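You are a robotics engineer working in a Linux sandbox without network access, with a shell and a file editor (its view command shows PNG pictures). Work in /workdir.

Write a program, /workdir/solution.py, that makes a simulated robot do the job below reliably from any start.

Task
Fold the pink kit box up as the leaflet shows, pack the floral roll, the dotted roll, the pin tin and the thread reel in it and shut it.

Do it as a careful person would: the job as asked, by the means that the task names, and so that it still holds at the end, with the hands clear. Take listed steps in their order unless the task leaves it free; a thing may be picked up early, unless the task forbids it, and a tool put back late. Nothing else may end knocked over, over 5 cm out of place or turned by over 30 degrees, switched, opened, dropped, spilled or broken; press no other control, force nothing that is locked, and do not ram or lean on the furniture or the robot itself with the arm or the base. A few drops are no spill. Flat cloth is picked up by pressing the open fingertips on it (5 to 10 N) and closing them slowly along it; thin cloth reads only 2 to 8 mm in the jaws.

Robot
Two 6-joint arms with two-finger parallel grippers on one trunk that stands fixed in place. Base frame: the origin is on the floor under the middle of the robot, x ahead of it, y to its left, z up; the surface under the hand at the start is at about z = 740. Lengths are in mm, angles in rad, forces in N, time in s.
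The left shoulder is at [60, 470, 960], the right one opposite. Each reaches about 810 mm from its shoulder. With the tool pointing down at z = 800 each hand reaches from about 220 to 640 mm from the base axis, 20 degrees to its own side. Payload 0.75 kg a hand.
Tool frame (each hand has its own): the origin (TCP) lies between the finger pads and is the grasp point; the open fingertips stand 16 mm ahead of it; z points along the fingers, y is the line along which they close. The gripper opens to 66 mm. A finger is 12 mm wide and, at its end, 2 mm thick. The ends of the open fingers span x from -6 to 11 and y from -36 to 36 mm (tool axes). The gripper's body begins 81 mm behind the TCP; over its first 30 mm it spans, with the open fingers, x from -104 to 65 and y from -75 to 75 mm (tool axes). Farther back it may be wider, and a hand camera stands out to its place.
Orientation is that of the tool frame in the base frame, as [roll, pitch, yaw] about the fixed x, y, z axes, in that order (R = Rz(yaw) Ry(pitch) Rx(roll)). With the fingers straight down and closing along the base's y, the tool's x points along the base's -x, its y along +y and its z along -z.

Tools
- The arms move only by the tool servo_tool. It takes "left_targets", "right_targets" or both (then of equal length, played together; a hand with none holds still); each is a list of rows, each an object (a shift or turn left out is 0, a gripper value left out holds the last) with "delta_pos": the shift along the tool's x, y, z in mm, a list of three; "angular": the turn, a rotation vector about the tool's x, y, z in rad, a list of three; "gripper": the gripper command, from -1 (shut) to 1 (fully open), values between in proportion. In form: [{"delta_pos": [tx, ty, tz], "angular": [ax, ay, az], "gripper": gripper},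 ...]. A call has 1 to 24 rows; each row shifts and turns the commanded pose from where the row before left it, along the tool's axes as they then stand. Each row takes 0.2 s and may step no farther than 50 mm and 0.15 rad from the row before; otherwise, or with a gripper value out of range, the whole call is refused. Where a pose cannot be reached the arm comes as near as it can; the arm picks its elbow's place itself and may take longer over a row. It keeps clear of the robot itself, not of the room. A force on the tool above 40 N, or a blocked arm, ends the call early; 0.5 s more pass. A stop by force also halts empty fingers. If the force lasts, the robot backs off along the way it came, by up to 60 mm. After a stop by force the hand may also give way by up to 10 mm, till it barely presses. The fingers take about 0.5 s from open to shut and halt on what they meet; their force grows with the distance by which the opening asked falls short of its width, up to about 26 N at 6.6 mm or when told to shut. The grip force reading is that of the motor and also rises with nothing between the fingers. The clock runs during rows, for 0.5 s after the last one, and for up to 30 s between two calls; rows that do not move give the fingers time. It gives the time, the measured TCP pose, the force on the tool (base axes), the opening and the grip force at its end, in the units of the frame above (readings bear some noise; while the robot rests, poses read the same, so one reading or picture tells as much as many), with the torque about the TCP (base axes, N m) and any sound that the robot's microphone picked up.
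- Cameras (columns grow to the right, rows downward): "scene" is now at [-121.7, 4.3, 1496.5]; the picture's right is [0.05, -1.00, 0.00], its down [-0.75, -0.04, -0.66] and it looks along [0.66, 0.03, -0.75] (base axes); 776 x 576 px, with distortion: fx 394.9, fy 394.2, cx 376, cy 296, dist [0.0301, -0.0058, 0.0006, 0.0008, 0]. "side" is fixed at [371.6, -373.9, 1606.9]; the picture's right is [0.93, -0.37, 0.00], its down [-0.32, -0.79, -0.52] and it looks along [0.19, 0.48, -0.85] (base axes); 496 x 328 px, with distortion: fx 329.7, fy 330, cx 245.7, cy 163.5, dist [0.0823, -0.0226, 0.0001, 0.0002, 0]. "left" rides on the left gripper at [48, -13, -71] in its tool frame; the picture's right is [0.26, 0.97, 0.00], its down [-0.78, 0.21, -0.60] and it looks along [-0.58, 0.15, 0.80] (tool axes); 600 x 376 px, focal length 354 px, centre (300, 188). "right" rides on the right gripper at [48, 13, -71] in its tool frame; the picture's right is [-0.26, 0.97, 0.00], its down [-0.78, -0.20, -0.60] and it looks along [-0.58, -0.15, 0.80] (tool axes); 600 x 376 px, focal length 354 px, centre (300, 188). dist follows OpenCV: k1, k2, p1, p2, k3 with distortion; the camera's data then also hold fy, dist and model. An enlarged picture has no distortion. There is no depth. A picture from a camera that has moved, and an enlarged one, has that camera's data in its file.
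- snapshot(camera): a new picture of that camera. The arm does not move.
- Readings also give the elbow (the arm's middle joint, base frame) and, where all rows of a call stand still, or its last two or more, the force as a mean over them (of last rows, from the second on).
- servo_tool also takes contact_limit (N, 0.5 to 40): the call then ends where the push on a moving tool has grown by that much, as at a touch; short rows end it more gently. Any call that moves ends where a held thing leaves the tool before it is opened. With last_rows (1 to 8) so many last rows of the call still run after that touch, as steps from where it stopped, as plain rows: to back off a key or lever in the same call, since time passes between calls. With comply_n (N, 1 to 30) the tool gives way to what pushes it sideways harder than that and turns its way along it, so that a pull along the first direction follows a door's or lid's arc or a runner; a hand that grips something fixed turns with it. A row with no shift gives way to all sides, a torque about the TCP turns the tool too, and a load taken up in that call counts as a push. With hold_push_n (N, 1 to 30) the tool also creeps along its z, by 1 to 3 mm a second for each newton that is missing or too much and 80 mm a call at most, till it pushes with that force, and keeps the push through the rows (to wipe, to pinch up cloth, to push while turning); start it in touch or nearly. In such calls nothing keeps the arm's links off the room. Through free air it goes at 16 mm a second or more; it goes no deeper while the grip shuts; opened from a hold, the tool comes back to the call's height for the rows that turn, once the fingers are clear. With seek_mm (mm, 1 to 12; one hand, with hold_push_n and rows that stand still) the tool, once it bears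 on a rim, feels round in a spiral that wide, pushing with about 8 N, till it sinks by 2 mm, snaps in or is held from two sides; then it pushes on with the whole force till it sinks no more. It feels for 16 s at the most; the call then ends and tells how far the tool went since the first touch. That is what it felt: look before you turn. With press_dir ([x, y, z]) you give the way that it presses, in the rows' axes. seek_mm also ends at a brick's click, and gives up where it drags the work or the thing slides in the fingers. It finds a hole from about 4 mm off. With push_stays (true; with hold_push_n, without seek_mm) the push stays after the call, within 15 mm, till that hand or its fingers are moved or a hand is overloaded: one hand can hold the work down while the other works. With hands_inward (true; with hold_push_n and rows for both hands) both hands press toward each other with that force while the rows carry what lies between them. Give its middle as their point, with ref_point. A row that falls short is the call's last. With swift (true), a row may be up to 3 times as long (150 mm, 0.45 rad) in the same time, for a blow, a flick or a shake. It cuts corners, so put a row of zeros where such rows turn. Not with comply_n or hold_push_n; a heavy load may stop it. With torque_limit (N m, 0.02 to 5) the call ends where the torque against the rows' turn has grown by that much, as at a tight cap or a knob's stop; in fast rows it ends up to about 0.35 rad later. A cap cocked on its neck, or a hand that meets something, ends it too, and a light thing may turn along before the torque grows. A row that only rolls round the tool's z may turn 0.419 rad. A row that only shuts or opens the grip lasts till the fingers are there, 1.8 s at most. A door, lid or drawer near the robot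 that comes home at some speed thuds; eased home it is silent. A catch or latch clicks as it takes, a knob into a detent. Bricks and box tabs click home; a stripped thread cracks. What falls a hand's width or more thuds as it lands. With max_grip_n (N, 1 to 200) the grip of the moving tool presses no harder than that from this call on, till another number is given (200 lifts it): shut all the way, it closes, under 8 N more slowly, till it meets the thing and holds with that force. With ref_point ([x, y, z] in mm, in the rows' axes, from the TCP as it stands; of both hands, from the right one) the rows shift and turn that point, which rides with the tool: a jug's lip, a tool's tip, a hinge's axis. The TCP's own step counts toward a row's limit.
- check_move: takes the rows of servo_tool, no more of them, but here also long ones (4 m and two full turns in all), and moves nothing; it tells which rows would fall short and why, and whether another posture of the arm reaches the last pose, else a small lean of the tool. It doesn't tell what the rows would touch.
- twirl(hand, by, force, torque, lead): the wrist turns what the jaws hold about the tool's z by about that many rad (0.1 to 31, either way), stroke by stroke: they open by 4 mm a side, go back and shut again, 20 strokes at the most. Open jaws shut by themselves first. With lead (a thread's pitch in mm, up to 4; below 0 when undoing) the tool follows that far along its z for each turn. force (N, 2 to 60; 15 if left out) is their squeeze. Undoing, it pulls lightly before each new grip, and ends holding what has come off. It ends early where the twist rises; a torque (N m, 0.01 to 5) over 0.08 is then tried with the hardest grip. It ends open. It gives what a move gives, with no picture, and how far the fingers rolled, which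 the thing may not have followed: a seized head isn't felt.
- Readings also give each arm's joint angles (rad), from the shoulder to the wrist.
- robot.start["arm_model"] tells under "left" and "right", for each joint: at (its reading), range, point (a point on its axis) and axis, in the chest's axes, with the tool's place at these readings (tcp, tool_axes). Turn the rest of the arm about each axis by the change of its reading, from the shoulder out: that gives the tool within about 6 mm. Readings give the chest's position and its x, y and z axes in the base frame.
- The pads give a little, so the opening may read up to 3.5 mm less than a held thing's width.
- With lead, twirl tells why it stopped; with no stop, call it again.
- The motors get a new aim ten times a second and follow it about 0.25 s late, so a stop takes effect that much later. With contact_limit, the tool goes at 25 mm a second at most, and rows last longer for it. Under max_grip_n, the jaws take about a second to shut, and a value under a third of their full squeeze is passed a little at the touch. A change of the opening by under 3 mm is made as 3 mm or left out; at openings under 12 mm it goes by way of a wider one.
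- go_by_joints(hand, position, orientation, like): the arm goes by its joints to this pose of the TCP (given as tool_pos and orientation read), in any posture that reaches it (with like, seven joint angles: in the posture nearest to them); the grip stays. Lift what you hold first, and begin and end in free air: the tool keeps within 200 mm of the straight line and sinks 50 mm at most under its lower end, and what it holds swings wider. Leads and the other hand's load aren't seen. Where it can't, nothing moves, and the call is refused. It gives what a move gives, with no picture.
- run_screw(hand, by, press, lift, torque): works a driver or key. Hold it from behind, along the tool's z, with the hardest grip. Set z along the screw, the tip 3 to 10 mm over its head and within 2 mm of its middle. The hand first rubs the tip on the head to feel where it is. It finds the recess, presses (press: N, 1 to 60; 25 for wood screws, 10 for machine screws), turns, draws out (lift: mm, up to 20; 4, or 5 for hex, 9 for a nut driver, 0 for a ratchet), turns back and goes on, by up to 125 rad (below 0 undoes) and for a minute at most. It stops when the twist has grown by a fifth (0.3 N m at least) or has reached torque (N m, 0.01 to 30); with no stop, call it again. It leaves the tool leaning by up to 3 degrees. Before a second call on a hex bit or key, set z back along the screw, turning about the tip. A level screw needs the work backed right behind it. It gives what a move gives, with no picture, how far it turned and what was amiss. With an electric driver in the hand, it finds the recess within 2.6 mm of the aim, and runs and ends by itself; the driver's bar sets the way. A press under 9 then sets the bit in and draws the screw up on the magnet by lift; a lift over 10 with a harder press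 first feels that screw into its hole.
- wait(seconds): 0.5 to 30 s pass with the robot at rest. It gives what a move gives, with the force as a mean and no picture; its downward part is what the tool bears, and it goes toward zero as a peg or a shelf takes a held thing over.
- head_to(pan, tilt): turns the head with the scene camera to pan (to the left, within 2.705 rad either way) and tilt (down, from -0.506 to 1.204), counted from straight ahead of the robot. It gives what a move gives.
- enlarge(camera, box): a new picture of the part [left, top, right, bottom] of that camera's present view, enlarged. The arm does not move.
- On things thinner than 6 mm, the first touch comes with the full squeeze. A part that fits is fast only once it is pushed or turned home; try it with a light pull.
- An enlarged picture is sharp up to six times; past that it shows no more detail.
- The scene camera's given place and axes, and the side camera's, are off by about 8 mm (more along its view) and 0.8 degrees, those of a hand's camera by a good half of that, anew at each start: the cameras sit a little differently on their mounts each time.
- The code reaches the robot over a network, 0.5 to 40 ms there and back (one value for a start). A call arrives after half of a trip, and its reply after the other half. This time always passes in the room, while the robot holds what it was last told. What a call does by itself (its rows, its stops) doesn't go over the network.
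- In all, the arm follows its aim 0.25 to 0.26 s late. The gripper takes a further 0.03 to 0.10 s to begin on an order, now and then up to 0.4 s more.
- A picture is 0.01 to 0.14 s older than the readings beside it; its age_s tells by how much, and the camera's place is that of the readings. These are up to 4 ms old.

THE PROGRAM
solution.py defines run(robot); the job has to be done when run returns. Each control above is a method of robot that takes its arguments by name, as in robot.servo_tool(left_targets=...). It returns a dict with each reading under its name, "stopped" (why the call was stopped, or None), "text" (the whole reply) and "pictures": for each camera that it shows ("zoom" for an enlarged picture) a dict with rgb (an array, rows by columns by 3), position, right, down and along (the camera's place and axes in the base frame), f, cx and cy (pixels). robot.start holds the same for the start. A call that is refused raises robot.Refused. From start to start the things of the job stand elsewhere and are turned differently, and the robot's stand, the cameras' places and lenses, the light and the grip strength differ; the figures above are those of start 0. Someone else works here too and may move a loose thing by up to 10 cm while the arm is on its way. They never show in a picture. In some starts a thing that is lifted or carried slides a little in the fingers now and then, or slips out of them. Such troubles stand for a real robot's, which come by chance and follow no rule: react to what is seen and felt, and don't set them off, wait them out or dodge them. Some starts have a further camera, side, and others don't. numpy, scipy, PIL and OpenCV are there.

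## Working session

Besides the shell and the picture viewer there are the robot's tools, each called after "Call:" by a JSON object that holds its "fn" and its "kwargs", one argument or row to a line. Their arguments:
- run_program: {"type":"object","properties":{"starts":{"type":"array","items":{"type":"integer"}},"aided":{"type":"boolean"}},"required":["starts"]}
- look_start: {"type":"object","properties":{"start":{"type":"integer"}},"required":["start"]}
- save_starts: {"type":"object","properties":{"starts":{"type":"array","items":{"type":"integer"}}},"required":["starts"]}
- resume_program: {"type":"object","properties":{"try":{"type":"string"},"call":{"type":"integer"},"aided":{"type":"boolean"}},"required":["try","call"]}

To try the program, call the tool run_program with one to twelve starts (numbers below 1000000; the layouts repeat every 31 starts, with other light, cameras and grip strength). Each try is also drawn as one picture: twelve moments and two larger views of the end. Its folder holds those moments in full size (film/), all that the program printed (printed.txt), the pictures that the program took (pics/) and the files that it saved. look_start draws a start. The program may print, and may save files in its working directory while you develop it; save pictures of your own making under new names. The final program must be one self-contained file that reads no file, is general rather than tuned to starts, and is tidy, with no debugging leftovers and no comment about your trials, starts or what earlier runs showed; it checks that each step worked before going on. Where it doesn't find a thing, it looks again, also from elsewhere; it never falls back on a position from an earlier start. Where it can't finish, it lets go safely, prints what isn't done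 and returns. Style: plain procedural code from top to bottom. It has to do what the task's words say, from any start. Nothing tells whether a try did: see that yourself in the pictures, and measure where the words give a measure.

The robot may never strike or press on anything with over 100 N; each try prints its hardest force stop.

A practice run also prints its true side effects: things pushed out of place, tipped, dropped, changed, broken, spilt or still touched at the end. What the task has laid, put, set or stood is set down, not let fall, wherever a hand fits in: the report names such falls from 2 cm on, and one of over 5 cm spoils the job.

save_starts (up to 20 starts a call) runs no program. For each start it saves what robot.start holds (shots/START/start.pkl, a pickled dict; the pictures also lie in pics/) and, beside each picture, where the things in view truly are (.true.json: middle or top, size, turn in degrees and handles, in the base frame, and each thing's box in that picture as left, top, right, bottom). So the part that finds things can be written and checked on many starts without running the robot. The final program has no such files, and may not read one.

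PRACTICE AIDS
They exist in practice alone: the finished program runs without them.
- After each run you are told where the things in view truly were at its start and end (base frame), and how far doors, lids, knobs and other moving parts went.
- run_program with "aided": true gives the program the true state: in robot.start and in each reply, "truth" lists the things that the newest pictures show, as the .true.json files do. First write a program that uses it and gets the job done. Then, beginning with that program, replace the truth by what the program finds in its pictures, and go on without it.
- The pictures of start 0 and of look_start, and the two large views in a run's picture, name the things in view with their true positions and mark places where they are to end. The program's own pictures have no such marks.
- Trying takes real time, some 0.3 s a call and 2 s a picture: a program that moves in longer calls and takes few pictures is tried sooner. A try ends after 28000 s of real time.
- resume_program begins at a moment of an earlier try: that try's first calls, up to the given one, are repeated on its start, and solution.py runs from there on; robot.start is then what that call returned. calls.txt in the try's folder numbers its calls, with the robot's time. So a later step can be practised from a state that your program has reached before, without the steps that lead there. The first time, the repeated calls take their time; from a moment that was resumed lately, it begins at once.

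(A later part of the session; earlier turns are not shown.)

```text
truly, parts that move: pink kit box front wall turns from 90 (shut) to 0 (open) degrees: -0 at the start, -0.1 to 91.3 on the way, 89.4 at the end; pink kit box wall top turns from 90 (shut) to 0 (open) degrees: -0 at the start, -0 to 95 on the way, 94.9 at the end; pink kit box inner wall turns from 90 (shut) to 0 (open) degrees: 0 at the start, 0 to 111.2 on the way, 84.2 at the end; pink kit box right side turns from 90 (shut) to 0 (open) degrees: 0 at the start, 0 to 137.4 on the way, 91.4 at the end; pink kit box right front ear turns from 90 (shut) to 0 (open) degrees: -0 at the start, -6.3 to 153.8 on the way, 89.6 at the end; pink kit box left side turns from 90 (shut) to 0 (open) degrees: 0 at the start, 0 to 135.9 on the way, 89.8 at the end; pink kit box left front ear turns from 90 (shut) to 0 (open) degrees: -0 at the start, -3 to 151.6 on the way, 89.6 at the end; pink kit box back wall turns from 90 (shut) to 0 (open) degrees: -0 at the start, -0.7 to 90.7 on the way, 87.4 at the end
The box is folded, packed and shut.

start 226: the program ran to its end; ended at 1094 s after 583 calls; force stops 0; side effects: none; picture: runs/092_start226/film.png
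truly, at the start (base frame, mm): pink kit box middle [508.0, 176.0, 741.0], turned 8.0 degrees; floral roll middle [560.0, -101.0, 754.0], turned -148.0 degrees; pink kit box inside top [508.0, 178.0, 743.0], turned 8.0 degrees; dotted roll middle [489.0, -249.0, 754.0], turned 28.0 degrees; pin tin middle [390.0, -250.0, 750.0], turned -112.0 degrees; thread reel middle [392.0, -118.0, 757.0], turned 177.0 degrees; pink kit box left front ear middle [400.0, 58.0, 741.0], turned to -0.0 degrees (shut 90.0, open 0.0); pink kit box left side middle [385.0, 158.0, 741.0], turned to 0.0 degrees (shut 90.0, open 0.0); pink kit box left back ear middle [371.0, 256.0, 741.0], turned to 0.0 degrees (shut 90.0, open 0.0); pink kit box front wall middle [522.0, 78.0, 741.0], turned to -0.0 degrees (shut 90.0, open 0.0); pink kit box wall top middle [526.0, 53.0, 741.0], turned to -0.0 degrees (shut 90.0, open 0.0); pink kit box inner wall middle [530.0, 27.0, 741.0], turned to 0.0 degrees (shut 90.0, open 0.0); pink kit box back wall middle [494.0, 275.0, 741.0], turned to -0.0 degrees (shut 90.0, open 0.0); pink kit box left lid wing middle [367.0, 354.0, 741.0], turned to 0.0 degrees (shut 90.0, open 0.0); pink kit box lid middle [480.0, 368.0, 741.0], turned to 0.0 degrees (shut 90.0, open 0.0); pink kit box right front ear middle [645.0, 94.0, 741.0], turned to -0.0 degrees (shut 90.0, open 0.0)
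truly, at the end (base frame, mm): pink kit box middle [393.0, 55.0, 741.0], turned 0.0 degrees; floral roll middle [452.0, 63.0, 757.0], turned -180.0 degrees; pink kit box inside top [393.0, 56.0, 743.0], turned 0.0 degrees; dotted roll middle [335.0, 57.0, 757.0], turned -179.0 degrees; pin tin middle [392.0, 40.0, 753.0], turned 3.0 degrees; thread reel middle [394.0, 99.0, 760.0], turned 177.0 degrees; pink kit box left front ear middle [320.0, -19.0, 764.0], turned to 89.6 degrees (shut 90.0, open 0.0); pink kit box wall top middle [393.0, -19.0, 786.0], turned to 94.3 degrees (shut 90.0, open 0.0); pink kit box left back ear middle [317.0, 128.0, 764.0], turned to 89.4 degrees (shut 90.0, open 0.0); pink kit box front wall middle [393.0, -22.0, 764.0], turned to 89.4 degrees (shut 90.0, open 0.0); pink kit box back wall middle [393.0, 132.0, 764.0], turned to 87.4 degrees (shut 90.0, open 0.0); pink kit box inner wall middle [393.0, -15.0, 764.0], turned to 84.8 degrees (shut 90.0, open 0.0); pink kit box lid flap middle [393.0, -10.0, 762.0], turned to 84.6 degrees (shut 90.0, open 0.0); pink kit box right front ear middle [466.0, -18.0, 763.0], turned to 89.6 degrees (shut 90.0, open 0.0); pink kit box right back ear middle [468.0, 128.0, 763.0], turned to 89.6 degrees (shut 90.0, open 0.0); pink kit box left lid wing middle [299.0, 59.0, 766.0], turned to 100.8 degrees (shut 90.0, open 0.0)
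truly, parts that move: pink kit box left front ear turns from 90 (shut) to 0 (open) degrees: -0 at the start, -9.8 to 152.2 on the way, 89.6 at the end; pink kit box left side turns from 90 (shut) to 0 (open) degrees: 0 at the start, 0 to 139.1 on the way, 89.8 at the end; pink kit box left back ear turns from 90 (shut) to 0 (open) degrees: 0 at the start, -9.8 to 153.2 on the way, 89.4 at the end; pink kit box front wall turns from 90 (shut) to 0 (open) degrees: -0 at the start, -0.1 to 91.1 on the way, 89.4 at the end; pink kit box wall top turns from 90 (shut) to 0 (open) degrees: -0 at the start, -0 to 94.9 on the way, 94.3 at the end; pink kit box inner wall turns from 90 (shut) to 0 (open) degrees: 0 at the start, 0 to 114.1 on the way, 84.8 at the end; pink kit box back wall turns from 90 (shut) to 0 (open) degrees: -0 at the start, -0.2 to 90.6 on the way, 87.4 at the end; pink kit box left lid wing turns from 90 (shut) to 0 (open) degrees: 0 at the start, 0 to 169.4 on the way, 100.8 at the end
The box is folded, packed and shut.

start 227: the program ran to its end; ended at 1154 s after 607 calls; force stops 0; side effects: none; picture: runs/092_start227/film.png
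truly, at the start (base frame, mm): pink kit box middle [435.0, 302.0, 741.0], turned -14.0 degrees; floral roll middle [483.0, 47.0, 754.0], turned -84.0 degrees; pink kit box inside top [436.0, 304.0, 743.0], turned -14.0 degrees; dotted roll middle [530.0, -42.0, 754.0], turned -56.0 degrees; pin tin middle [329.0, -100.0, 750.0], turned -71.0 degrees; thread reel middle [360.0, -1.0, 757.0], turned -174.0 degrees; pink kit box left side middle [315.0, 332.0, 741.0], turned to 0.0 degrees (shut 90.0, open 0.0); pink kit box back wall middle [459.0, 398.0, 741.0], turned to -0.0 degrees (shut 90.0, open 0.0); pink kit box left back ear middle [339.0, 428.0, 741.0], turned to 0.0 degrees (shut 90.0, open 0.0); pink kit box front wall middle [411.0, 206.0, 741.0], turned to -0.0 degrees (shut 90.0, open 0.0); pink kit box left front ear middle [290.0, 233.0, 741.0], turned to -0.0 degrees (shut 90.0, open 0.0); pink kit box lid middle [482.0, 490.0, 741.0], turned to 0.0 degrees (shut 90.0, open 0.0); pink kit box wall top middle [405.0, 181.0, 741.0], turned to -0.0 degrees (shut 90.0, open 0.0); pink kit box left lid wing middle [372.0, 520.0, 741.0], turned to 0.0 degrees (shut 90.0, open 0.0); pink kit box right side middle [556.0, 272.0, 741.0], turned to 0.0 degrees (shut 90.0, open 0.0); pink kit box right back ear middle [579.0, 368.0, 741.0], turned to 0.0 degrees (shut 90.0, open 0.0)
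truly, at the end (base frame, mm): pink kit box middle [383.0, 44.0, 742.0], turned 1.0 degrees; floral roll middle [440.0, 51.0, 757.0], turned 1.0 degrees; pink kit box inside top [383.0, 46.0, 743.0], turned 1.0 degrees; dotted roll middle [324.0, 49.0, 757.0], turned 1.0 degrees; pin tin middle [381.0, 30.0, 753.0], turned 2.0 degrees; thread reel middle [381.0, 86.0, 760.0], turned -75.0 degrees; pink kit box wall top middle [383.0, -30.0, 786.0], turned to 94.9 degrees (shut 90.0, open 0.0); pink kit box left front ear middle [310.0, -30.0, 764.0], turned to 89.6 degrees (shut 90.0, open 0.0); pink kit box front wall middle [383.0, -33.0, 764.0], turned to 89.4 degrees (shut 90.0, open 0.0); pink kit box inner wall middle [383.0, -26.0, 764.0], turned to 84.2 degrees (shut 90.0, open 0.0); pink kit box lid flap middle [383.0, -21.0, 762.0], turned to 84.4 degrees (shut 90.0, open 0.0); pink kit box left back ear middle [306.0, 117.0, 764.0], turned to 89.4 degrees (shut 90.0, open 0.0); pink kit box back wall middle [382.0, 122.0, 764.0], turned to 87.4 degrees (shut 90.0, open 0.0); pink kit box right front ear middle [456.0, -29.0, 763.0], turned to 89.6 degrees (shut 90.0, open 0.0); pink kit box right back ear middle [458.0, 118.0, 763.0], turned to 89.5 degrees (shut 90.0, open 0.0); pink kit box left side middle [281.0, 43.0, 764.0], turned to 89.8 degrees (shut 90.0, open 0.0)
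truly, parts that move: pink kit box left side turns from 90 (shut) to 0 (open) degrees: 0 at the start, 0 to 138.1 on the way, 89.8 at the end; pink kit box back wall turns from 90 (shut) to 0 (open) degrees: -0 at the start, -0.9 to 90.6 on the way, 87.4 at the end; pink kit box left back ear turns from 90 (shut) to 0 (open) degrees: 0 at the start, -7.6 to 156.1 on the way, 89.4 at the end; pink kit box front wall turns from 90 (shut) to 0 (open) degrees: -0 at the start, -0.1 to 92.9 on the way, 89.4 at the end; pink kit box left front ear turns from 90 (shut) to 0 (open) degrees: -0 at the start, -7.6 to 151 on the way, 89.6 at the end; pink kit box lid turns from 90 (shut) to 0 (open) degrees: 0 at the start, -0.1 to 95.2 on the way, 95.2 at the end; pink kit box wall top turns from 90 (shut) to 0 (open) degrees: -0 at the start, -0 to 95 on the way, 94.9 at the end; pink kit box left lid wing turns from 90 (shut) to 0 (open) degrees: 0 at the start, 0 to 170.7 on the way, 101.4 at the end
The box is folded, packed and shut.

start 228: the program ran to its end; ended at 1163 s after 624 calls; force stops 1, the hardest at 40 N; side effects: none; picture: runs/092_start228/film.png
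truly, at the start (base frame, mm): pink kit box middle [376.0, 365.0, 741.0], turned -57.0 degrees; floral roll middle [481.0, 45.0, 754.0], turned 134.0 degrees; pink kit box inside top [377.0, 366.0, 743.0], turned -57.0 degrees; dotted roll middle [496.0, -62.0, 754.0], turned -81.0 degrees; pin tin middle [332.0, -64.0, 750.0], turned -93.0 degrees; thread reel middle [384.0, 36.0, 757.0], turned 166.0 degrees; pink kit box front wall middle [292.0, 311.0, 741.0], turned to -0.0 degrees (shut 90.0, open 0.0); pink kit box wall top middle [270.0, 297.0, 741.0], turned to -0.0 degrees (shut 90.0, open 0.0); pink kit box right front ear middle [357.0, 205.0, 741.0], turned to -0.0 degrees (shut 90.0, open 0.0); pink kit box inner wall middle [249.0, 284.0, 741.0], turned to 0.0 degrees (shut 90.0, open 0.0); pink kit box right side middle [442.0, 260.0, 741.0], turned to 0.0 degrees (shut 90.0, open 0.0); pink kit box left front ear middle [223.0, 414.0, 741.0], turned to -0.0 degrees (shut 90.0, open 0.0); pink kit box back wall middle [459.0, 418.0, 741.0], turned to -0.0 degrees (shut 90.0, open 0.0); pink kit box right back ear middle [525.0, 313.0, 741.0], turned to 0.0 degrees (shut 90.0, open 0.0); pink kit box left side middle [309.0, 469.0, 741.0], turned to 0.0 degrees (shut 90.0, open 0.0); pink kit box left back ear middle [392.0, 522.0, 741.0], turned to 0.0 degrees (shut 90.0, open 0.0)
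truly, at the end (base frame, mm): pink kit box middle [382.0, 47.0, 741.0], turned 0.0 degrees; floral roll middle [439.0, 56.0, 757.0], turned -180.0 degrees; pink kit box inside top [382.0, 49.0, 743.0], turned 0.0 degrees; dotted roll middle [323.0, 50.0, 757.0], turned 0.0 degrees; pin tin middle [382.0, 31.0, 753.0], turned 1.0 degrees; thread reel middle [382.0, 92.0, 760.0], turned -164.0 degrees; pink kit box wall top middle [383.0, -26.0, 786.0], turned to 94.9 degrees (shut 90.0, open 0.0); pink kit box left front ear middle [310.0, -26.0, 764.0], turned to 89.6 degrees (shut 90.0, open 0.0); pink kit box front wall middle [383.0, -29.0, 764.0], turned to 89.4 degrees (shut 90.0, open 0.0); pink kit box left back ear middle [306.0, 120.0, 764.0], turned to 89.4 degrees (shut 90.0, open 0.0); pink kit box back wall middle [382.0, 125.0, 764.0], turned to 87.3 degrees (shut 90.0, open 0.0); pink kit box inner wall middle [383.0, -22.0, 764.0], turned to 84.2 degrees (shut 90.0, open 0.0); pink kit box lid flap middle [383.0, -18.0, 765.0], turned to 85.8 degrees (shut 90.0, open 0.0); pink kit box right front ear middle [455.0, -25.0, 763.0], turned to 89.6 degrees (shut 90.0, open 0.0); pink kit box right back ear middle [457.0, 121.0, 763.0], turned to 89.6 degrees (shut 90.0, open 0.0); pink kit box left side middle [281.0, 47.0, 764.0], turned to 89.8 degrees (shut 90.0, open 0.0)
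truly, parts that move: pink kit box front wall turns from 90 (shut) to 0 (open) degrees: -0 at the start, -0.1 to 90.6 on the way, 89.4 at the end; pink kit box wall top turns from 90 (shut) to 0 (open) degrees: -0 at the start, -0 to 94.9 on the way, 94.9 at the end; pink kit box right front ear turns from 90 (shut) to 0 (open) degrees: -0 at the start, -9.7 to 147 on the way, 89.6 at the end; pink kit box inner wall turns from 90 (shut) to 0 (open) degrees: 0 at the start, 0 to 112.9 on the way, 84.2 at the end; pink kit box right side turns from 90 (shut) to 0 (open) degrees: 0 at the start, 0 to 139.1 on the way, 91.1 at the end; pink kit box left front ear turns from 90 (shut) to 0 (open) degrees: -0 at the start, -3.8 to 151.9 on the way, 89.6 at the end; pink kit box back wall turns from 90 (shut) to 0 (open) degrees: -0 at the start, -0.8 to 90.7 on the way, 87.3 at the end; pink kit box right back ear turns from 90 (shut) to 0 (open) degrees: 0 at the start, -9.7 to 158.6 on the way, 89.6 at the end
The box is folded, packed and shut.

start 229: the program ran to its end; ended at 1111 s after 596 calls; force stops 0; side effects: none; picture: runs/092_start229/film.png
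truly, at the start (base frame, mm): pink kit box middle [446.0, 244.0, 741.0], turned 41.0 degrees; floral roll middle [453.0, -50.0, 754.0], turned -172.0 degrees; pink kit box inside top [445.0, 245.0, 743.0], turned 41.0 degrees; dotted roll middle [500.0, -196.0, 754.0], turned -12.0 degrees; pin tin middle [316.0, -161.0, 750.0], turned -93.0 degrees; thread reel middle [369.0, -98.0, 757.0], turned -139.0 degrees; pink kit box left side middle [352.0, 163.0, 741.0], turned to 0.0 degrees (shut 90.0, open 0.0); pink kit box left front ear middle [419.0, 86.0, 741.0], turned to -0.0 degrees (shut 90.0, open 0.0); pink kit box left back ear middle [288.0, 238.0, 741.0], turned to 0.0 degrees (shut 90.0, open 0.0); pink kit box front wall middle [511.0, 169.0, 741.0], turned to -0.0 degrees (shut 90.0, open 0.0); pink kit box back wall middle [381.0, 319.0, 741.0], turned to -0.0 degrees (shut 90.0, open 0.0); pink kit box wall top middle [528.0, 149.0, 741.0], turned to -0.0 degrees (shut 90.0, open 0.0); pink kit box left lid wing middle [232.0, 318.0, 741.0], turned to 0.0 degrees (shut 90.0, open 0.0); pink kit box inner wall middle [545.0, 130.0, 741.0], turned to 0.0 degrees (shut 90.0, open 0.0); pink kit box lid middle [320.0, 390.0, 741.0], turned to 0.0 degrees (shut 90.0, open 0.0); pink kit box right side middle [540.0, 325.0, 741.0], turned to 0.0 degrees (shut 90.0, open 0.0)
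truly, at the end (base frame, mm): pink kit box middle [392.0, 64.0, 741.0], turned 1.0 degrees; floral roll middle [450.0, 73.0, 757.0], turned -179.0 degrees; pink kit box inside top [392.0, 66.0, 743.0], turned 1.0 degrees; dotted roll middle [334.0, 65.0, 757.0], turned 1.0 degrees; pin tin middle [394.0, 46.0, 753.0], turned 1.0 degrees; thread reel middle [394.0, 108.0, 760.0], turned -18.0 degrees; pink kit box left back ear middle [315.0, 136.0, 764.0], turned to 89.4 degrees (shut 90.0, open 0.0); pink kit box back wall middle [391.0, 142.0, 764.0], turned to 87.4 degrees (shut 90.0, open 0.0); pink kit box wall top middle [394.0, -9.0, 786.0], turned to 94.4 degrees (shut 90.0, open 0.0); pink kit box left front ear middle [321.0, -11.0, 764.0], turned to 89.6 degrees (shut 90.0, open 0.0); pink kit box front wall middle [394.0, -13.0, 764.0], turned to 89.4 degrees (shut 90.0, open 0.0); pink kit box inner wall middle [394.0, -6.0, 764.0], turned to 85.8 degrees (shut 90.0, open 0.0); pink kit box lid flap middle [393.0, -2.0, 762.0], turned to 83.1 degrees (shut 90.0, open 0.0); pink kit box right back ear middle [467.0, 139.0, 763.0], turned to 89.7 degrees (shut 90.0, open 0.0); pink kit box right front ear middle [466.0, -8.0, 763.0], turned to 89.6 degrees (shut 90.0, open 0.0); pink kit box lid middle [392.0, 71.0, 783.0], turned to 95.2 degrees (shut 90.0, open 0.0)
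truly, parts that move: pink kit box left side turns from 90 (shut) to 0 (open) degrees: 0 at the start, 0 to 139.8 on the way, 89.8 at the end; pink kit box left front ear turns from 90 (shut) to 0 (open) degrees: -0 at the start, -11.2 to 151.5 on the way, 89.6 at the end; pink kit box left back ear turns from 90 (shut) to 0 (open) degrees: 0 at the start, -11.2 to 156.5 on the way, 89.4 at the end; pink kit box front wall turns from 90 (shut) to 0 (open) degrees: -0 at the start, -0.1 to 91.3 on the way, 89.4 at the end; pink kit box back wall turns from 90 (shut) to 0 (open) degrees: -0 at the start, -0.5 to 90.7 on the way, 87.4 at the end; pink kit box wall top turns from 90 (shut) to 0 (open) degrees: -0 at the start, -0 to 95 on the way, 94.4 at the end; pink kit box left lid wing turns from 90 (shut) to 0 (open) degrees: 0 at the start, 0 to 172 on the way, 102.6 at the end; pink kit box inner wall turns from 90 (shut) to 0 (open) degrees: 0 at the start, 0 to 113.9 on the way, 85.8 at the end
The box is folded, packed and shut.

start 230: the program ran to its end; ended at 1184 s after 638 calls; force stops 0; side effects: none; picture: runs/092_start230/film.png
truly, at the start (base frame, mm): pink kit box middle [369.0, 365.0, 741.0], turned 26.0 degrees; floral roll middle [374.0, 53.0, 754.0], turned -21.0 degrees; pink kit box inside top [368.0, 366.0, 743.0], turned 26.0 degrees; dotted roll middle [494.0, -83.0, 754.0], turned 122.0 degrees; pin tin middle [319.0, -97.0, 750.0], turned -84.0 degrees; thread reel middle [296.0, 2.0, 757.0], turned -148.0 degrees; pink kit box back wall middle [326.0, 454.0, 741.0], turned to -0.0 degrees (shut 90.0, open 0.0); pink kit box left side middle [257.0, 311.0, 741.0], turned to 0.0 degrees (shut 90.0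, open 0.0); pink kit box front wall middle [412.0, 275.0, 741.0], turned to -0.0 degrees (shut 90.0, open 0.0); pink kit box left back ear middle [214.0, 400.0, 741.0], turned to 0.0 degrees (shut 90.0, open 0.0); pink kit box wall top middle [423.0, 252.0, 741.0], turned to -0.0 degrees (shut 90.0, open 0.0); pink kit box left front ear middle [301.0, 219.0, 741.0], turned to -0.0 degrees (shut 90.0, open 0.0); pink kit box right side middle [481.0, 418.0, 741.0], turned to 0.0 degrees (shut 90.0, open 0.0); pink kit box inner wall middle [434.0, 229.0, 741.0], turned to 0.0 degrees (shut 90.0, open 0.0); pink kit box right back ear middle [438.0, 507.0, 741.0], turned to 0.0 degrees (shut 90.0, open 0.0); pink kit box lid middle [285.0, 539.0, 741.0], turned to 0.0 degrees (shut 90.0, open 0.0)
truly, at the end (base frame, mm): pink kit box middle [385.0, 52.0, 741.0], turned 0.0 degrees; floral roll middle [442.0, 59.0, 757.0], turned -1.0 degrees; pink kit box inside top [385.0, 54.0, 743.0], turned 0.0 degrees; dotted roll middle [326.0, 53.0, 757.0], turned -180.0 degrees; pin tin middle [383.0, 34.0, 753.0], turned -179.0 degrees; thread reel middle [384.0, 95.0, 760.0], turned -148.0 degrees; pink kit box wall top middle [385.0, -21.0, 786.0], turned to 94.9 degrees (shut 90.0, open 0.0); pink kit box left front ear middle [312.0, -21.0, 764.0], turned to 89.6 degrees (shut 90.0, open 0.0); pink kit box left back ear middle [308.0, 126.0, 764.0], turned to 89.8 degrees (shut 90.0, open 0.0); pink kit box front wall middle [385.0, -25.0, 764.0], turned to 89.4 degrees (shut 90.0, open 0.0); pink kit box back wall middle [385.0, 130.0, 764.0], turned to 87.5 degrees (shut 90.0, open 0.0); pink kit box inner wall middle [385.0, -17.0, 764.0], turned to 84.2 degrees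 (shut 90.0, open 0.0); pink kit box lid flap middle [385.0, -13.0, 762.0], turned to 84.4 degrees (shut 90.0, open 0.0); pink kit box right front ear middle [457.0, -21.0, 763.0], turned to 89.6 degrees (shut 90.0, open 0.0); pink kit box right back ear middle [460.0, 126.0, 763.0], turned to 90.1 degrees (shut 90.0, open 0.0); pink kit box lid middle [385.0, 59.0, 783.0], turned to 95.1 degrees (shut 90.0, open 0.0)
truly, parts that move: pink kit box back wall turns from 90 (shut) to 0 (open) degrees: -0 at the start, -0.8 to 90.7 on the way, 87.5 at the end; pink kit box left side turns from 90 (shut) to 0 (open) degrees: 0 at the start, 0 to 135.3 on the way, 89.8 at the end; pink kit box front wall turns from 90 (shut) to 0 (open) degrees: -0 at the start, -0.1 to 90.6 on the way, 89.4 at the end; pink kit box left back ear turns from 90 (shut) to 0 (open) degrees: 0 at the start, -1.9 to 160.9 on the way, 89.8 at the end; pink kit box wall top turns from 90 (shut) to 0 (open) degrees: -0 at the start, -0 to 94.9 on the way, 94.9 at the end; pink kit box left front ear turns from 90 (shut) to 0 (open) degrees: -0 at the start, -1.9 to 158.4 on the way, 89.6 at the end; pink kit box right side turns from 90 (shut) to 0 (open) degrees: 0 at the start, 0 to 140.6 on the way, 91.5 at the end; pink kit box inner wall turns from 90 (shut) to 0 (open) degrees: 0 at the start, 0 to 111.6 on the way, 84.2 at the end
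The box is folded, packed and shut.

start 231: the program ran to its end; ended at 1042 s after 550 calls; force stops 0; side effects: none; picture: runs/092_start231/film.png
truly, at the start (base frame, mm): pink kit box middle [453.0, 217.0, 741.0], turned 26.0 degrees; floral roll middle [466.0, -114.0, 754.0], turned -122.0 degrees; pink kit box inside top [453.0, 219.0, 743.0], turned 26.0 degrees; dotted roll middle [519.0, -252.0, 754.0], turned -66.0 degrees; pin tin middle [310.0, -195.0, 750.0], turned -103.0 degrees; thread reel middle [372.0, -101.0, 757.0], turned 172.0 degrees; pink kit box left side middle [341.0, 164.0, 741.0], turned to 0.0 degrees (shut 90.0, open 0.0); pink kit box left front ear middle [386.0, 72.0, 741.0], turned to -0.0 degrees (shut 90.0, open 0.0); pink kit box left back ear middle [299.0, 253.0, 741.0], turned to 0.0 degrees (shut 90.0, open 0.0); pink kit box front wall middle [496.0, 128.0, 741.0], turned to -0.0 degrees (shut 90.0, open 0.0); pink kit box wall top middle [508.0, 104.0, 741.0], turned to -0.0 degrees (shut 90.0, open 0.0); pink kit box inner wall middle [519.0, 82.0, 741.0], turned to 0.0 degrees (shut 90.0, open 0.0); pink kit box left lid wing middle [266.0, 345.0, 741.0], turned to 0.0 degrees (shut 90.0, open 0.0); pink kit box back wall middle [410.0, 307.0, 741.0], turned to -0.0 degrees (shut 90.0, open 0.0)
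truly, at the end (base frame, mm): pink kit box middle [375.0, 60.0, 741.0], turned 3.0 degrees; floral roll middle [433.0, 69.0, 757.0], turned 3.0 degrees; pink kit box inside top [375.0, 62.0, 743.0], turned 3.0 degrees; dotted roll middle [316.0, 57.0, 757.0], turned 5.0 degrees; pin tin middle [376.0, 41.0, 753.0], turned 4.0 degrees; thread reel middle [374.0, 104.0, 760.0], turned -156.0 degrees; pink kit box back wall middle [372.0, 137.0, 764.0], turned to 87.4 degrees (shut 90.0, open 0.0); pink kit box left front ear middle [306.0, -17.0, 764.0], turned to 89.6 degrees (shut 90.0, open 0.0); pink kit box left back ear middle [296.0, 130.0, 764.0], turned to 89.4 degrees (shut 90.0, open 0.0); pink kit box wall top middle [379.0, -13.0, 786.0], turned to 94.9 degrees (shut 90.0, open 0.0); pink kit box front wall middle [379.0, -17.0, 764.0], turned to 89.4 degrees (shut 90.0, open 0.0); pink kit box inner wall middle [379.0, -10.0, 764.0], turned to 84.2 degrees (shut 90.0, open 0.0); pink kit box lid flap middle [379.0, -5.0, 762.0], turned to 84.4 degrees (shut 90.0, open 0.0); pink kit box right back ear middle [448.0, 137.0, 764.0], turned to 89.4 degrees (shut 90.0, open 0.0); pink kit box right front ear middle [452.0, -10.0, 764.0], turned to 89.6 degrees (shut 90.0, open 0.0); pink kit box lid middle [375.0, 67.0, 783.0], turned to 95.2 degrees (shut 90.0, open 0.0)
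truly, parts that move: pink kit box left side turns from 90 (shut) to 0 (open) degrees: 0 at the start, 0 to 139.8 on the way, 89.8 at the end; pink kit box left front ear turns from 90 (shut) to 0 (open) degrees: -0 at the start, -11.3 to 149.1 on the way, 89.6 at the end; pink kit box left back ear turns from 90 (shut) to 0 (open) degrees: 0 at the start, -11.3 to 150.2 on the way, 89.4 at the end; pink kit box front wall turns from 90 (shut) to 0 (open) degrees: -0 at the start, -0.1 to 90.8 on the way, 89.4 at the end; pink kit box wall top turns from 90 (shut) to 0 (open) degrees: -0 at the start, -0 to 94.9 on the way, 94.9 at the end; pink kit box inner wall turns from 90 (shut) to 0 (open) degrees: 0 at the start, 0 to 111.6 on the way, 84.2 at the end; pink kit box left lid wing turns from 90 (shut) to 0 (open) degrees: 0 at the start, 0 to 169 on the way, 100.7 at the end; pink kit box back wall turns from 90 (shut) to 0 (open) degrees: -0 at the start, -0.1 to 90.6 on the way, 87.4 at the end
The box is folded, packed and shut.

start 232: the program ran to its end; ended at 1056 s after 560 calls; force stops 0; side effects: none; picture: runs/092_start232/film.png
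truly, at the start (base frame, mm): pink kit box middle [334.0, 178.0, 741.0], turned 23.0 degrees; floral roll middle [436.0, -90.0, 754.0], turned 105.0 degrees; pink kit box inside top [334.0, 180.0, 743.0], turned 23.0 degrees; dotted roll middle [411.0, -193.0, 754.0], turned -160.0 degrees; pin tin middle [274.0, -190.0, 750.0], turned -102.0 degrees; thread reel middle [286.0, -54.0, 757.0], turned -148.0 degrees; pink kit box front wall middle [373.0, 87.0, 741.0], turned to -0.0 degrees (shut 90.0, open 0.0); pink kit box left side middle [220.0, 130.0, 741.0], turned to 0.0 degrees (shut 90.0, open 0.0); pink kit box back wall middle [296.0, 270.0, 741.0], turned to -0.0 degrees (shut 90.0, open 0.0); pink kit box wall top middle [383.0, 63.0, 741.0], turned to -0.0 degrees (shut 90.0, open 0.0); pink kit box left front ear middle [259.0, 36.0, 741.0], turned to -0.0 degrees (shut 90.0, open 0.0); pink kit box inner wall middle [393.0, 39.0, 741.0], turned to 0.0 degrees (shut 90.0, open 0.0); pink kit box right side middle [449.0, 226.0, 741.0], turned to 0.0 degrees (shut 90.0, open 0.0); pink kit box left back ear middle [182.0, 221.0, 741.0], turned to 0.0 degrees (shut 90.0, open 0.0); pink kit box right front ear middle [488.0, 132.0, 741.0], turned to -0.0 degrees (shut 90.0, open 0.0); pink kit box right back ear middle [410.0, 317.0, 741.0], turned to 0.0 degrees (shut 90.0, open 0.0)
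truly, at the end (base frame, mm): pink kit box middle [393.0, 40.0, 742.0], turned 0.0 degrees; floral roll middle [451.0, 40.0, 757.0], turned 179.0 degrees; pink kit box inside top [393.0, 42.0, 743.0], turned 0.0 degrees; dotted roll middle [335.0, 45.0, 757.0], turned -1.0 degrees; pin tin middle [393.0, 23.0, 753.0], turned -1.0 degrees; thread reel middle [395.0, 82.0, 760.0], turned -123.0 degrees; pink kit box wall top middle [393.0, -34.0, 786.0], turned to 94.9 degrees (shut 90.0, open 0.0); pink kit box left front ear middle [320.0, -33.0, 764.0], turned to 89.6 degrees (shut 90.0, open 0.0); pink kit box front wall middle [393.0, -37.0, 764.0], turned to 89.4 degrees (shut 90.0, open 0.0); pink kit box inner wall middle [393.0, -30.0, 764.0], turned to 84.2 degrees (shut 90.0, open 0.0); pink kit box lid flap middle [393.0, -25.0, 762.0], turned to 84.4 degrees (shut 90.0, open 0.0); pink kit box left back ear middle [318.0, 114.0, 764.0], turned to 89.4 degrees (shut 90.0, open 0.0); pink kit box back wall middle [394.0, 117.0, 764.0], turned to 87.4 degrees (shut 90.0, open 0.0); pink kit box right front ear middle [465.0, -34.0, 763.0], turned to 89.6 degrees (shut 90.0, open 0.0); pink kit box right back ear middle [469.0, 113.0, 763.0], turned to 89.5 degrees (shut 90.0, open 0.0); pink kit box left side middle [292.0, 41.0, 764.0], turned to 89.8 degrees (shut 90.0, open 0.0)
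truly, parts that move: pink kit box front wall turns from 90 (shut) to 0 (open) degrees: -0 at the start, -0.1 to 91.7 on the way, 89.4 at the end; pink kit box left side turns from 90 (shut) to 0 (open) degrees: 0 at the start, 0 to 137.2 on the way, 89.8 at the end; pink kit box back wall turns from 90 (shut) to 0 (open) degrees: -0 at the start, -0.8 to 90.7 on the way, 87.4 at the end; pink kit box wall top turns from 90 (shut) to 0 (open) degrees: -0 at the start, -0 to 95 on the way, 94.9 at the end; pink kit box left front ear turns from 90 (shut) to 0 (open) degrees: -0 at the start, -5.7 to 150.8 on the way, 89.6 at the end; pink kit box inner wall turns from 90 (shut) to 0 (open) degrees: 0 at the start, 0 to 112.7 on the way, 84.2 at the end; pink kit box right side turns from 90 (shut) to 0 (open) degrees: 0 at the start, 0 to 139 on the way, 91.5 at the end; pink kit box left back ear turns from 90 (shut) to 0 (open) degrees: 0 at the start, -5.7 to 154.7 on the way, 89.4 at the end
The box is folded, packed and shut.

start 233: the program ran to its end; ended at 1101 s after 583 calls; force stops 0; side effects: none; picture: runs/092_start233/film.png
truly, at the start (base frame, mm): pink kit box middle [422.0, 283.0, 741.0], turned 45.0 degrees; floral roll middle [492.0, 46.0, 754.0], turned 80.0 degrees; pink kit box inside top [421.0, 284.0, 743.0], turned 45.0 degrees; dotted roll middle [443.0, -94.0, 754.0], turned 2.0 degrees; pin tin middle [296.0, -82.0, 750.0], turned -90.0 degrees; thread reel middle [335.0, -6.0, 757.0], turned 179.0 degrees; pink kit box left front ear middle [407.0, 123.0, 741.0], turned to -0.0 degrees (shut 90.0, open 0.0); pink kit box back wall middle [351.0, 353.0, 741.0], turned to -0.0 degrees (shut 90.0,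 open 0.0); pink kit box left side middle [334.0, 195.0, 741.0], turned to 0.0 degrees (shut 90.0, open 0.0); pink kit box front wall middle [492.0, 213.0, 741.0], turned to -0.0 degrees (shut 90.0, open 0.0); pink kit box left back ear middle [265.0, 265.0, 741.0], turned to 0.0 degrees (shut 90.0, open 0.0); pink kit box right side middle [509.0, 371.0, 741.0], turned to 0.0 degrees (shut 90.0, open 0.0); pink kit box right back ear middle [439.0, 441.0, 741.0], turned to 0.0 degrees (shut 90.0, open 0.0); pink kit box wall top middle [511.0, 195.0, 741.0], turned to -0.0 degrees (shut 90.0, open 0.0); pink kit box lid middle [285.0, 419.0, 741.0], turned to 0.0 degrees (shut 90.0, open 0.0); pink kit box inner wall middle [529.0, 177.0, 741.0], turned to 0.0 degrees (shut 90.0, open 0.0)
truly, at the end (base frame, mm): pink kit box middle [380.0, 52.0, 742.0], turned 0.0 degrees; floral roll middle [438.0, 57.0, 757.0], turned 0.0 degrees; pink kit box inside top [380.0, 53.0, 743.0], turned 0.0 degrees; dotted roll middle [322.0, 55.0, 757.0], turned 0.0 degrees; pin tin middle [380.0, 34.0, 753.0], turned 0.0 degrees; thread reel middle [382.0, 95.0, 760.0], turned -150.0 degrees; pink kit box wall top middle [380.0, -22.0, 786.0], turned to 94.9 degrees (shut 90.0, open 0.0); pink kit box left front ear middle [307.0, -22.0, 764.0], turned to 89.6 degrees (shut 90.0, open 0.0); pink kit box front wall middle [380.0, -25.0, 764.0], turned to 89.4 degrees (shut 90.0, open 0.0); pink kit box left back ear middle [304.0, 125.0, 764.0], turned to 89.4 degrees (shut 90.0, open 0.0); pink kit box inner wall middle [380.0, -18.0, 764.0], turned to 84.2 degrees (shut 90.0, open 0.0); pink kit box back wall middle [380.0, 129.0, 764.0], turned to 87.4 degrees (shut 90.0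, open 0.0); pink kit box lid flap middle [380.0, -14.0, 762.0], turned to 84.3 degrees (shut 90.0, open 0.0); pink kit box right front ear middle [453.0, -22.0, 764.0], turned to 89.6 degrees (shut 90.0, open 0.0); pink kit box right back ear middle [456.0, 125.0, 763.0], turned to 89.4 degrees (shut 90.0, open 0.0); pink kit box left side middle [279.0, 51.0, 764.0], turned to 89.8 degrees (shut 90.0, open 0.0)
truly, parts that move: pink kit box left front ear turns from 90 (shut) to 0 (open) degrees: -0 at the start, -11.2 to 148.2 on the way, 89.6 at the end; pink kit box back wall turns from 90 (shut) to 0 (open) degrees: -0 at the start, -0.2 to 90.7 on the way, 87.4 at the end; pink kit box left side turns from 90 (shut) to 0 (open) degrees: 0 at the start, 0 to 139.8 on the way, 89.8 at the end; pink kit box front wall turns from 90 (shut) to 0 (open) degrees: -0 at the start, -0.1 to 91.1 on the way, 89.4 at the end; pink kit box left back ear turns from 90 (shut) to 0 (open) degrees: 0 at the start, -11.2 to 155.6 on the way, 89.4 at the end; pink kit box right side turns from 90 (shut) to 0 (open) degrees: 0 at the start, 0 to 137 on the way, 91 at the end; pink kit box right back ear turns from 90 (shut) to 0 (open) degrees: 0 at the start, -5.3 to 157 on the way, 89.4 at the end; pink kit box wall top turns from 90 (shut) to 0 (open) degrees: -0 at the start, -0 to 95 on the way, 94.9 at the end
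The box is folded, packed and shut.

start 234: the program ran to its end; ended at 1123 s after 588 calls; force stops 0; side effects: none; picture: runs/092_start234/film.png
truly, at the start (base frame, mm): pink kit box middle [340.0, 295.0, 741.0], turned -19.0 degrees; floral roll middle [448.0, 28.0, 754.0], turned -97.0 degrees; pink kit box inside top [340.0, 297.0, 743.0], turned -19.0 degrees; dotted roll middle [428.0, -77.0, 754.0], turned 6.0 degrees; pin tin middle [329.0, -104.0, 750.0], turned -64.0 degrees; thread reel middle [261.0, -6.0, 757.0], turned -179.0 degrees; pink kit box right back ear middle [489.0, 349.0, 741.0], turned to 0.0 degrees (shut 90.0, open 0.0); pink kit box back wall middle [372.0, 389.0, 741.0], turned to -0.0 degrees (shut 90.0, open 0.0); pink kit box right side middle [457.0, 255.0, 741.0], turned to 0.0 degrees (shut 90.0, open 0.0); pink kit box inner wall middle [291.0, 153.0, 741.0], turned to 0.0 degrees (shut 90.0, open 0.0); pink kit box right lid wing middle [511.0, 444.0, 741.0], turned to 0.0 degrees (shut 90.0, open 0.0); pink kit box lid middle [402.0, 478.0, 741.0], turned to 0.0 degrees (shut 90.0, open 0.0); pink kit box wall top middle [299.0, 177.0, 741.0], turned to -0.0 degrees (shut 90.0, open 0.0); pink kit box front wall middle [308.0, 201.0, 741.0], turned to -0.0 degrees (shut 90.0, open 0.0); pink kit box right front ear middle [424.0, 159.0, 741.0], turned to -0.0 degrees (shut 90.0, open 0.0); pink kit box left back ear middle [254.0, 428.0, 741.0], turned to 0.0 degrees (shut 90.0, open 0.0)
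truly, at the end (base frame, mm): pink kit box middle [378.0, 51.0, 742.0], turned -1.0 degrees; floral roll middle [432.0, 52.0, 757.0], turned -1.0 degrees; pink kit box inside top [378.0, 53.0, 743.0], turned -1.0 degrees; dotted roll middle [319.0, 54.0, 757.0], turned -1.0 degrees; pin tin middle [377.0, 35.0, 753.0], turned -1.0 degrees; thread reel middle [381.0, 90.0, 760.0], turned -59.0 degrees; pink kit box wall top middle [376.0, -23.0, 786.0], turned to 94.9 degrees (shut 90.0, open 0.0); pink kit box left front ear middle [303.0, -21.0, 764.0], turned to 89.6 degrees (shut 90.0, open 0.0); pink kit box front wall middle [376.0, -26.0, 764.0], turned to 89.4 degrees (shut 90.0, open 0.0); pink kit box left back ear middle [303.0, 126.0, 764.0], turned to 89.4 degrees (shut 90.0, open 0.0); pink kit box back wall middle [379.0, 129.0, 764.0], turned to 87.4 degrees (shut 90.0, open 0.0); pink kit box inner wall middle [376.0, -19.0, 764.0], turned to 84.2 degrees (shut 90.0, open 0.0); pink kit box lid flap middle [376.0, -14.0, 762.0], turned to 84.3 degrees (shut 90.0, open 0.0); pink kit box right front ear middle [448.0, -24.0, 763.0], turned to 89.6 degrees (shut 90.0, open 0.0); pink kit box right back ear middle [455.0, 123.0, 763.0], turned to 89.5 degrees (shut 90.0, open 0.0); pink kit box lid middle [378.0, 58.0, 783.0], turned to 95.2 degrees (shut 90.0, open 0.0)
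truly, parts that move: pink kit box right back ear turns from 90 (shut) to 0 (open) degrees: 0 at the start, -7.8 to 151.2 on the way, 89.5 at the end; pink kit box back wall turns from 90 (shut) to 0 (open) degrees: -0 at the start, -0.2 to 90.6 on the way, 87.4 at the end; pink kit box right side turns from 90 (shut) to 0 (open) degrees: 0 at the start, 0 to 138.4 on the way, 91.4 at the end; pink kit box inner wall turns from 90 (shut) to 0 (open) degrees: 0 at the start, 0 to 111.2 on the way, 84.2 at the end; pink kit box right lid wing turns from 90 (shut) to 0 (open) degrees: 0 at the start, 0 to 169 on the way, 100.6 at the end; pink kit box lid turns from 90 (shut) to 0 (open) degrees: 0 at the start, -0.1 to 95.2 on the way, 95.2 at the end; pink kit box wall top turns from 90 (shut) to 0 (open) degrees: -0 at the start, -0 to 95.1 on the way, 94.9 at the end; pink kit box front wall turns from 90 (shut) to 0 (open) degrees: -0 at the start, -0.1 to 91.9 on the way, 89.4 at the end
The box is folded, packed and shut.
```

```bash
cd /workdir; sh s.sh 092 4 | cut -c1-130 | grep -v '^survey'; python3 /tmp/r9.py 092; cat src/g_lid.py
```

```text
## 092_start217 The box is folded, packed and shut.
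295:FAILED shift the dotted roll is not between the fingers
## 092_start218 The box is folded, packed and shut.
## 092_start224 The box is folded, packed and shut.
## 092_start226 The box is folded, packed and shut.
## 092_start227 The box is folded, packed and shut.
## 092_start228 The box is folded, packed and shut.
70:FAILED shift the pin tin is not between the fingers
130:STOP stopped in row 9 (left hand):  40 N 
## 092_start229 The box is folded, packed and shut.
315:FAILED shift the thread reel is not between the fingers
## 092_start230 The box is folded, packed and shut.
## 092_start231 The box is folded, packed and shut.
## 092_start232 The box is folded, packed and shut.
## 092_start233 The box is folded, packed and shut.
## 092_start234 The box is folded, packed and shut.
301:FAILED shift the dotted roll is not between the fingers
right side ok z lift [24, 26, 27, 27, 27, 28, 28, 28, 28, 28, 28, 29, 30, 30, 31]
    z top [20, 22, 23, 24, 24, 24, 24, 25, 25, 26, 27, 28, 29, 30, 30]
    g top [0, 0, 0, 0, 0, 0, 0, 0, 8, 9, 9, 9, 9, 9, 10]
    slide [-1, 0, 0, 1, 2, 2, 2, 2, 2, 3, 4, 5, 5, 6, 6]
    failed z lift []
left side ok z lift [25, 27, 28, 28, 28, 28, 28, 28, 29, 29, 29, 30, 30, 30]
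    z top [21, 22, 22, 23, 24, 25, 26, 28, 28, 28, 29, 30, 31, 33]
    g top [0, 0, 0, 0, 0, 0, 9, 10, 10, 10, 11, 11, 11, 11]
    slide [0, 0, 0, 0, 0, 1, 1, 2, 2, 4, 4, 4, 6, 6]
    failed z lift [22, 24]
wing ok z lift [24, 25, 25, 26, 26, 27, 27, 27, 27, 27, 28, 28, 28, 28, 28, 29, 29, 29, 29, 29, 29, 29, 29, 30, 30, 30, 30, 31, 32]
    z top [19, 20, 21, 21, 22, 24, 24, 24, 25, 25, 25, 26, 27, 27, 27, 27, 27, 27, 27, 27, 27, 29, 29, 29, 29, 31, 31, 31, 31]
    g top [0, 0, 0, 0, 0, 0, 0, 0, 0, 0, 0, 0, 0, 9, 9, 10, 10, 10, 10, 11, 11, 11, 11, 11, 11, 11, 12, 12, 14]
    slide [0, 0, 0, 0, 0, 0, 0, 1, 1, 1, 1, 1, 1, 2, 2, 2, 2, 2, 2, 2, 2, 3, 3, 3, 3, 3, 4, 4, 5]
    failed z lift [23]
flap ok z lift [26, 26, 27, 27, 27, 28, 28, 29, 29, 30, 30, 31]
    z top [17, 22, 22, 24, 27, 28, 29, 30, 30, 31, 31, 32]
    g top [0, 0, 0, 0, 10, 10, 10, 10, 10, 10, 11, 12]
    slide [0, 0, 1, 1, 2, 2, 2, 2, 2, 4, 6, 6]
    failed z lift []
wall top ok z lift [27, 27, 27, 27, 28, 28, 28, 28, 28, 28, 28, 30]
    z top [28, 28, 28, 28, 29, 29, 29, 29, 30, 30, 31, 32]
    g top [11, 11, 12, 12, 12, 12, 12, 12, 12, 12, 12, 13]
    slide [-1, -1, -1, 0, 0, 0, 0, 0, 0, 0, 0, 0]
    failed z lift []
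[('228', 'left side', 19, 'row 9', ['bite', 'top'], 32.0)]
# ---------------------------------------------------------------- the lid

def flap_grip(grip, wall, lid, r=20, width=None):
    """The jaws across the lid's flap, r from its crease."""
    u, lean, flip = grip
    F, t = placed('lid flap', {'back wall': wall, 'lid': lid})
    z, y = F @ [np.sin(rad(lean)), -np.cos(rad(lean)), 0], flip * F[:, 2]
    return touch(t + F @ [u, 264.7 + r, 0], np.stack([np.cross(y, z), y, z], 1), width=width)


def lid_push(wall, lid, r, force, lean):
    """The open left hand's rear fingertip on the outside of the lid, r from its crease."""
    F, t = placed('lid', {'back wall': wall, 'lid': lid})
    yaw, tip = deg(S.box[2]), TIP + [0, 32.5 + 2.5 * (wall + lid + lean > 180), 0]
    return touch(t + F @ [15, 121.4 + r, -CARD / 2], down(yaw, lean, yaw - 90), force * F[:, 2], 65, tip)


def corner_grip(lid, r=52, lean=None, w=None, force=3.):
    """The left hand's front fingertip on the lid, r from its crease, and its rear one behind the back wall."""
    F, t = placed('lid', {'back wall': 90, 'lid': lid}, np.zeros(3))
    _, v, z = t + F @ [0, 121.4 + r, -CARD / 2] - TABLE * UP
    if lean is None:
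        lean, w = azimuth((78 - v, z - 36)), np.hypot(78 - v, z - 36)
    yaw = deg(S.box[2])
    return touch(spot(15, v, z), down(yaw, lean, yaw - 90), force * along(*F[:, 2]), w, TIP - [0, w / 2 + 1, 0])


def front_finger(v, z, lean=58, force=(0, 0)):
    """The right hand in front of the box, its shut fingers pointing at it; their upper edge ends at v, z."""
    yaw = deg(S.box[2])
    return touch(spot(-15, v, z), down(yaw, lean, yaw + 90), along(0, *force), 0, TIP + [0, 2.5, 0])


def hold_front():
    travel('right', front_finger(-58, 60), 130, 0, 1)
    trim('right')
    play({'right': [front_finger(-58, 54)] + [front_finger(-58, 51, force=(0, -f)) for f in (0, 7, 14, 21)]}, 1)


def lift_lid():
    """Lift the lid by its flap, so that it stays high enough for a finger to get under it."""
    h, way = 'left', through([(S.ang['back wall'], S.ang['lid']), (S.ang['back wall'] + 10, 6), (58, 12)], [4, 4])
    grips = [(u, lean, flip) for u in (-20, 0, 20, -40) for lean in (0, 15, 30) for flip in (1, -1)]
    grip = min(grips, key=lambda g: strain(h, [flap_grip(g, *x) for x in way[::4]]) + g[1] / 20 + abs(g[0]) / 100)
    grip_card(h, flap_grip(grip, *way[0], 55), flap_grip(grip, *way[0]))
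    play({h: [flap_grip(grip, *x) for x in way]}, 1)
    call('wait', seconds=4)
    rest = 58 * S.keep - 6, 2
    play({h: [flap_grip(grip, *x) for x in through([way[-1], rest], [6, 6])]})
    play({h: [flap_grip(grip, *rest, r, 40) for r in (20, 20, 20, 35, 55, 75)]})


def swing_lid():
    """Push the lid over from behind, then take its corner with the back wall between the fingers, half shut."""
    h, wall, lid = 'left', S.ang['back wall'], S.ang['lid']
    if wall + lid < 60:
        way = [(wall - 6, lid, 185, 0), (wall - 6, lid, 125, 0), (wall + 10, lid, 125, 2), (75, 12, 125, 2), (90, 20, 125, 2)]
    else:
        way = [(wall - 18, lid, 185, 0), (wall - 12, lid, 125, 0), (90, min(lid, 45), 125, 2)]
    way += [(90, 45, 120, 2), (90, 46, 56, 3)]
    path = [lid_push(*x, 52) for x in through(way, [5, 5, 15])] + [lid_push(*way[-1], lean) for lean in (48, 44)]
    corner = [corner_grip(*x) for x in through([(46, 118, 38, 65), (52, 80, 30, 65), (60, 52, 23, 65), (60, 52, 36, 65)], [4, 8, 5, 15])]
    travel(h, path[0], 160 if wall + lid < 60 else 290, 65, 1)
    trim(h)
    play({h: path}, 1)
    peek('lid')  #D
    play({h: corner + [corner_grip(60)]}, 1)


def tuck_flap():
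    """The right hand comes over the flap and draws it in behind the front wall; the left presses the lid home."""
    h, lag = 'right', np.clip(S.ang['back wall'] + S.ang['lid'] - 150, -8, 10)
    leave = [front_finger(-58, 51, force=(0, -10)), front_finger(-58, 51), front_finger(-75, 58), front_finger(-100, 62)]
    play({h: leave + [front_finger(*x) for x in ((-114, 80, 50), (-112, 110, 40), (-92, 118, 32), (-81, 112, 28))]}, 1)
    trim(h)
    play({'left': [corner_grip(68 - lag)]}, 1)
    peek('lid flap')  #D
    for v, z, force in ((-81, 88, (.5, -1)), (-72, 72, (3, -1)), (-64, 60, (4, -1)), (-63, 53, (5, 0))):
        goal = front_finger(v, z, 28, force)
        play({h: line(aimed(h), goal, 4, goal[2])}, 1)
        note(h, 'draw')  #D
    for lid, force in ((74, 6), (78, 10)):
        play({'left': [corner_grip(lid - lag, force=force)]}, 2)
        note(h, 'lower')  #D
    play({h: [front_finger(v, z, 28, (f, 0)) for v, z, f in ((-63, 53, 2), (-68, 54, 0), (-82, 60, 0), (-110, 75, 0), (-140, 110, 0))]})
    press_lid()


def press_lid():
    for lid, force in ((82, 10), (86, 10), (90, 14), (90, 19)):
        play({'left': [corner_grip(lid, force=force)]}, 2)
    note('left', 'pressed')  #D
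    call('wait', seconds=12)
    play({'left': [corner_grip(90, 52, 10, 65, force) for force in (12, 6, 0)]}, 1)
    lift_off('left', 190)


def close_lid():
    hold_front()
    for _ in range(3):
        if S.ang['back wall'] + S.ang['lid'] < 14:
            lift_lid()
            look({'back wall': (0, 50)}, ['left'])
    checkpoint('lifted')  #D
    swing_lid()
    S.ang.update({'back wall': 90, 'lid': 62})
    look({'lid': (40, 85)})
    checkpoint('half')  #D
    tuck_flap()
    S.ang.update({'back wall': 88, 'lid': 93, 'lid flap': 85})


def shut_lid():
    S.bent |= {'back wall', 'lid', 'lid flap'}
    for _ in range(4):
        attempt(close_lid)
        park(height=260)
        call('wait', seconds=5)
        look({'lid': (0, 104), 'back wall': (0, 100)}, ['right'])
        if S.ang['back wall'] > 80 and S.ang['back wall'] + S.ang['lid'] > 174:
            return
    raise Unfinished('the lid would not stay shut')
```

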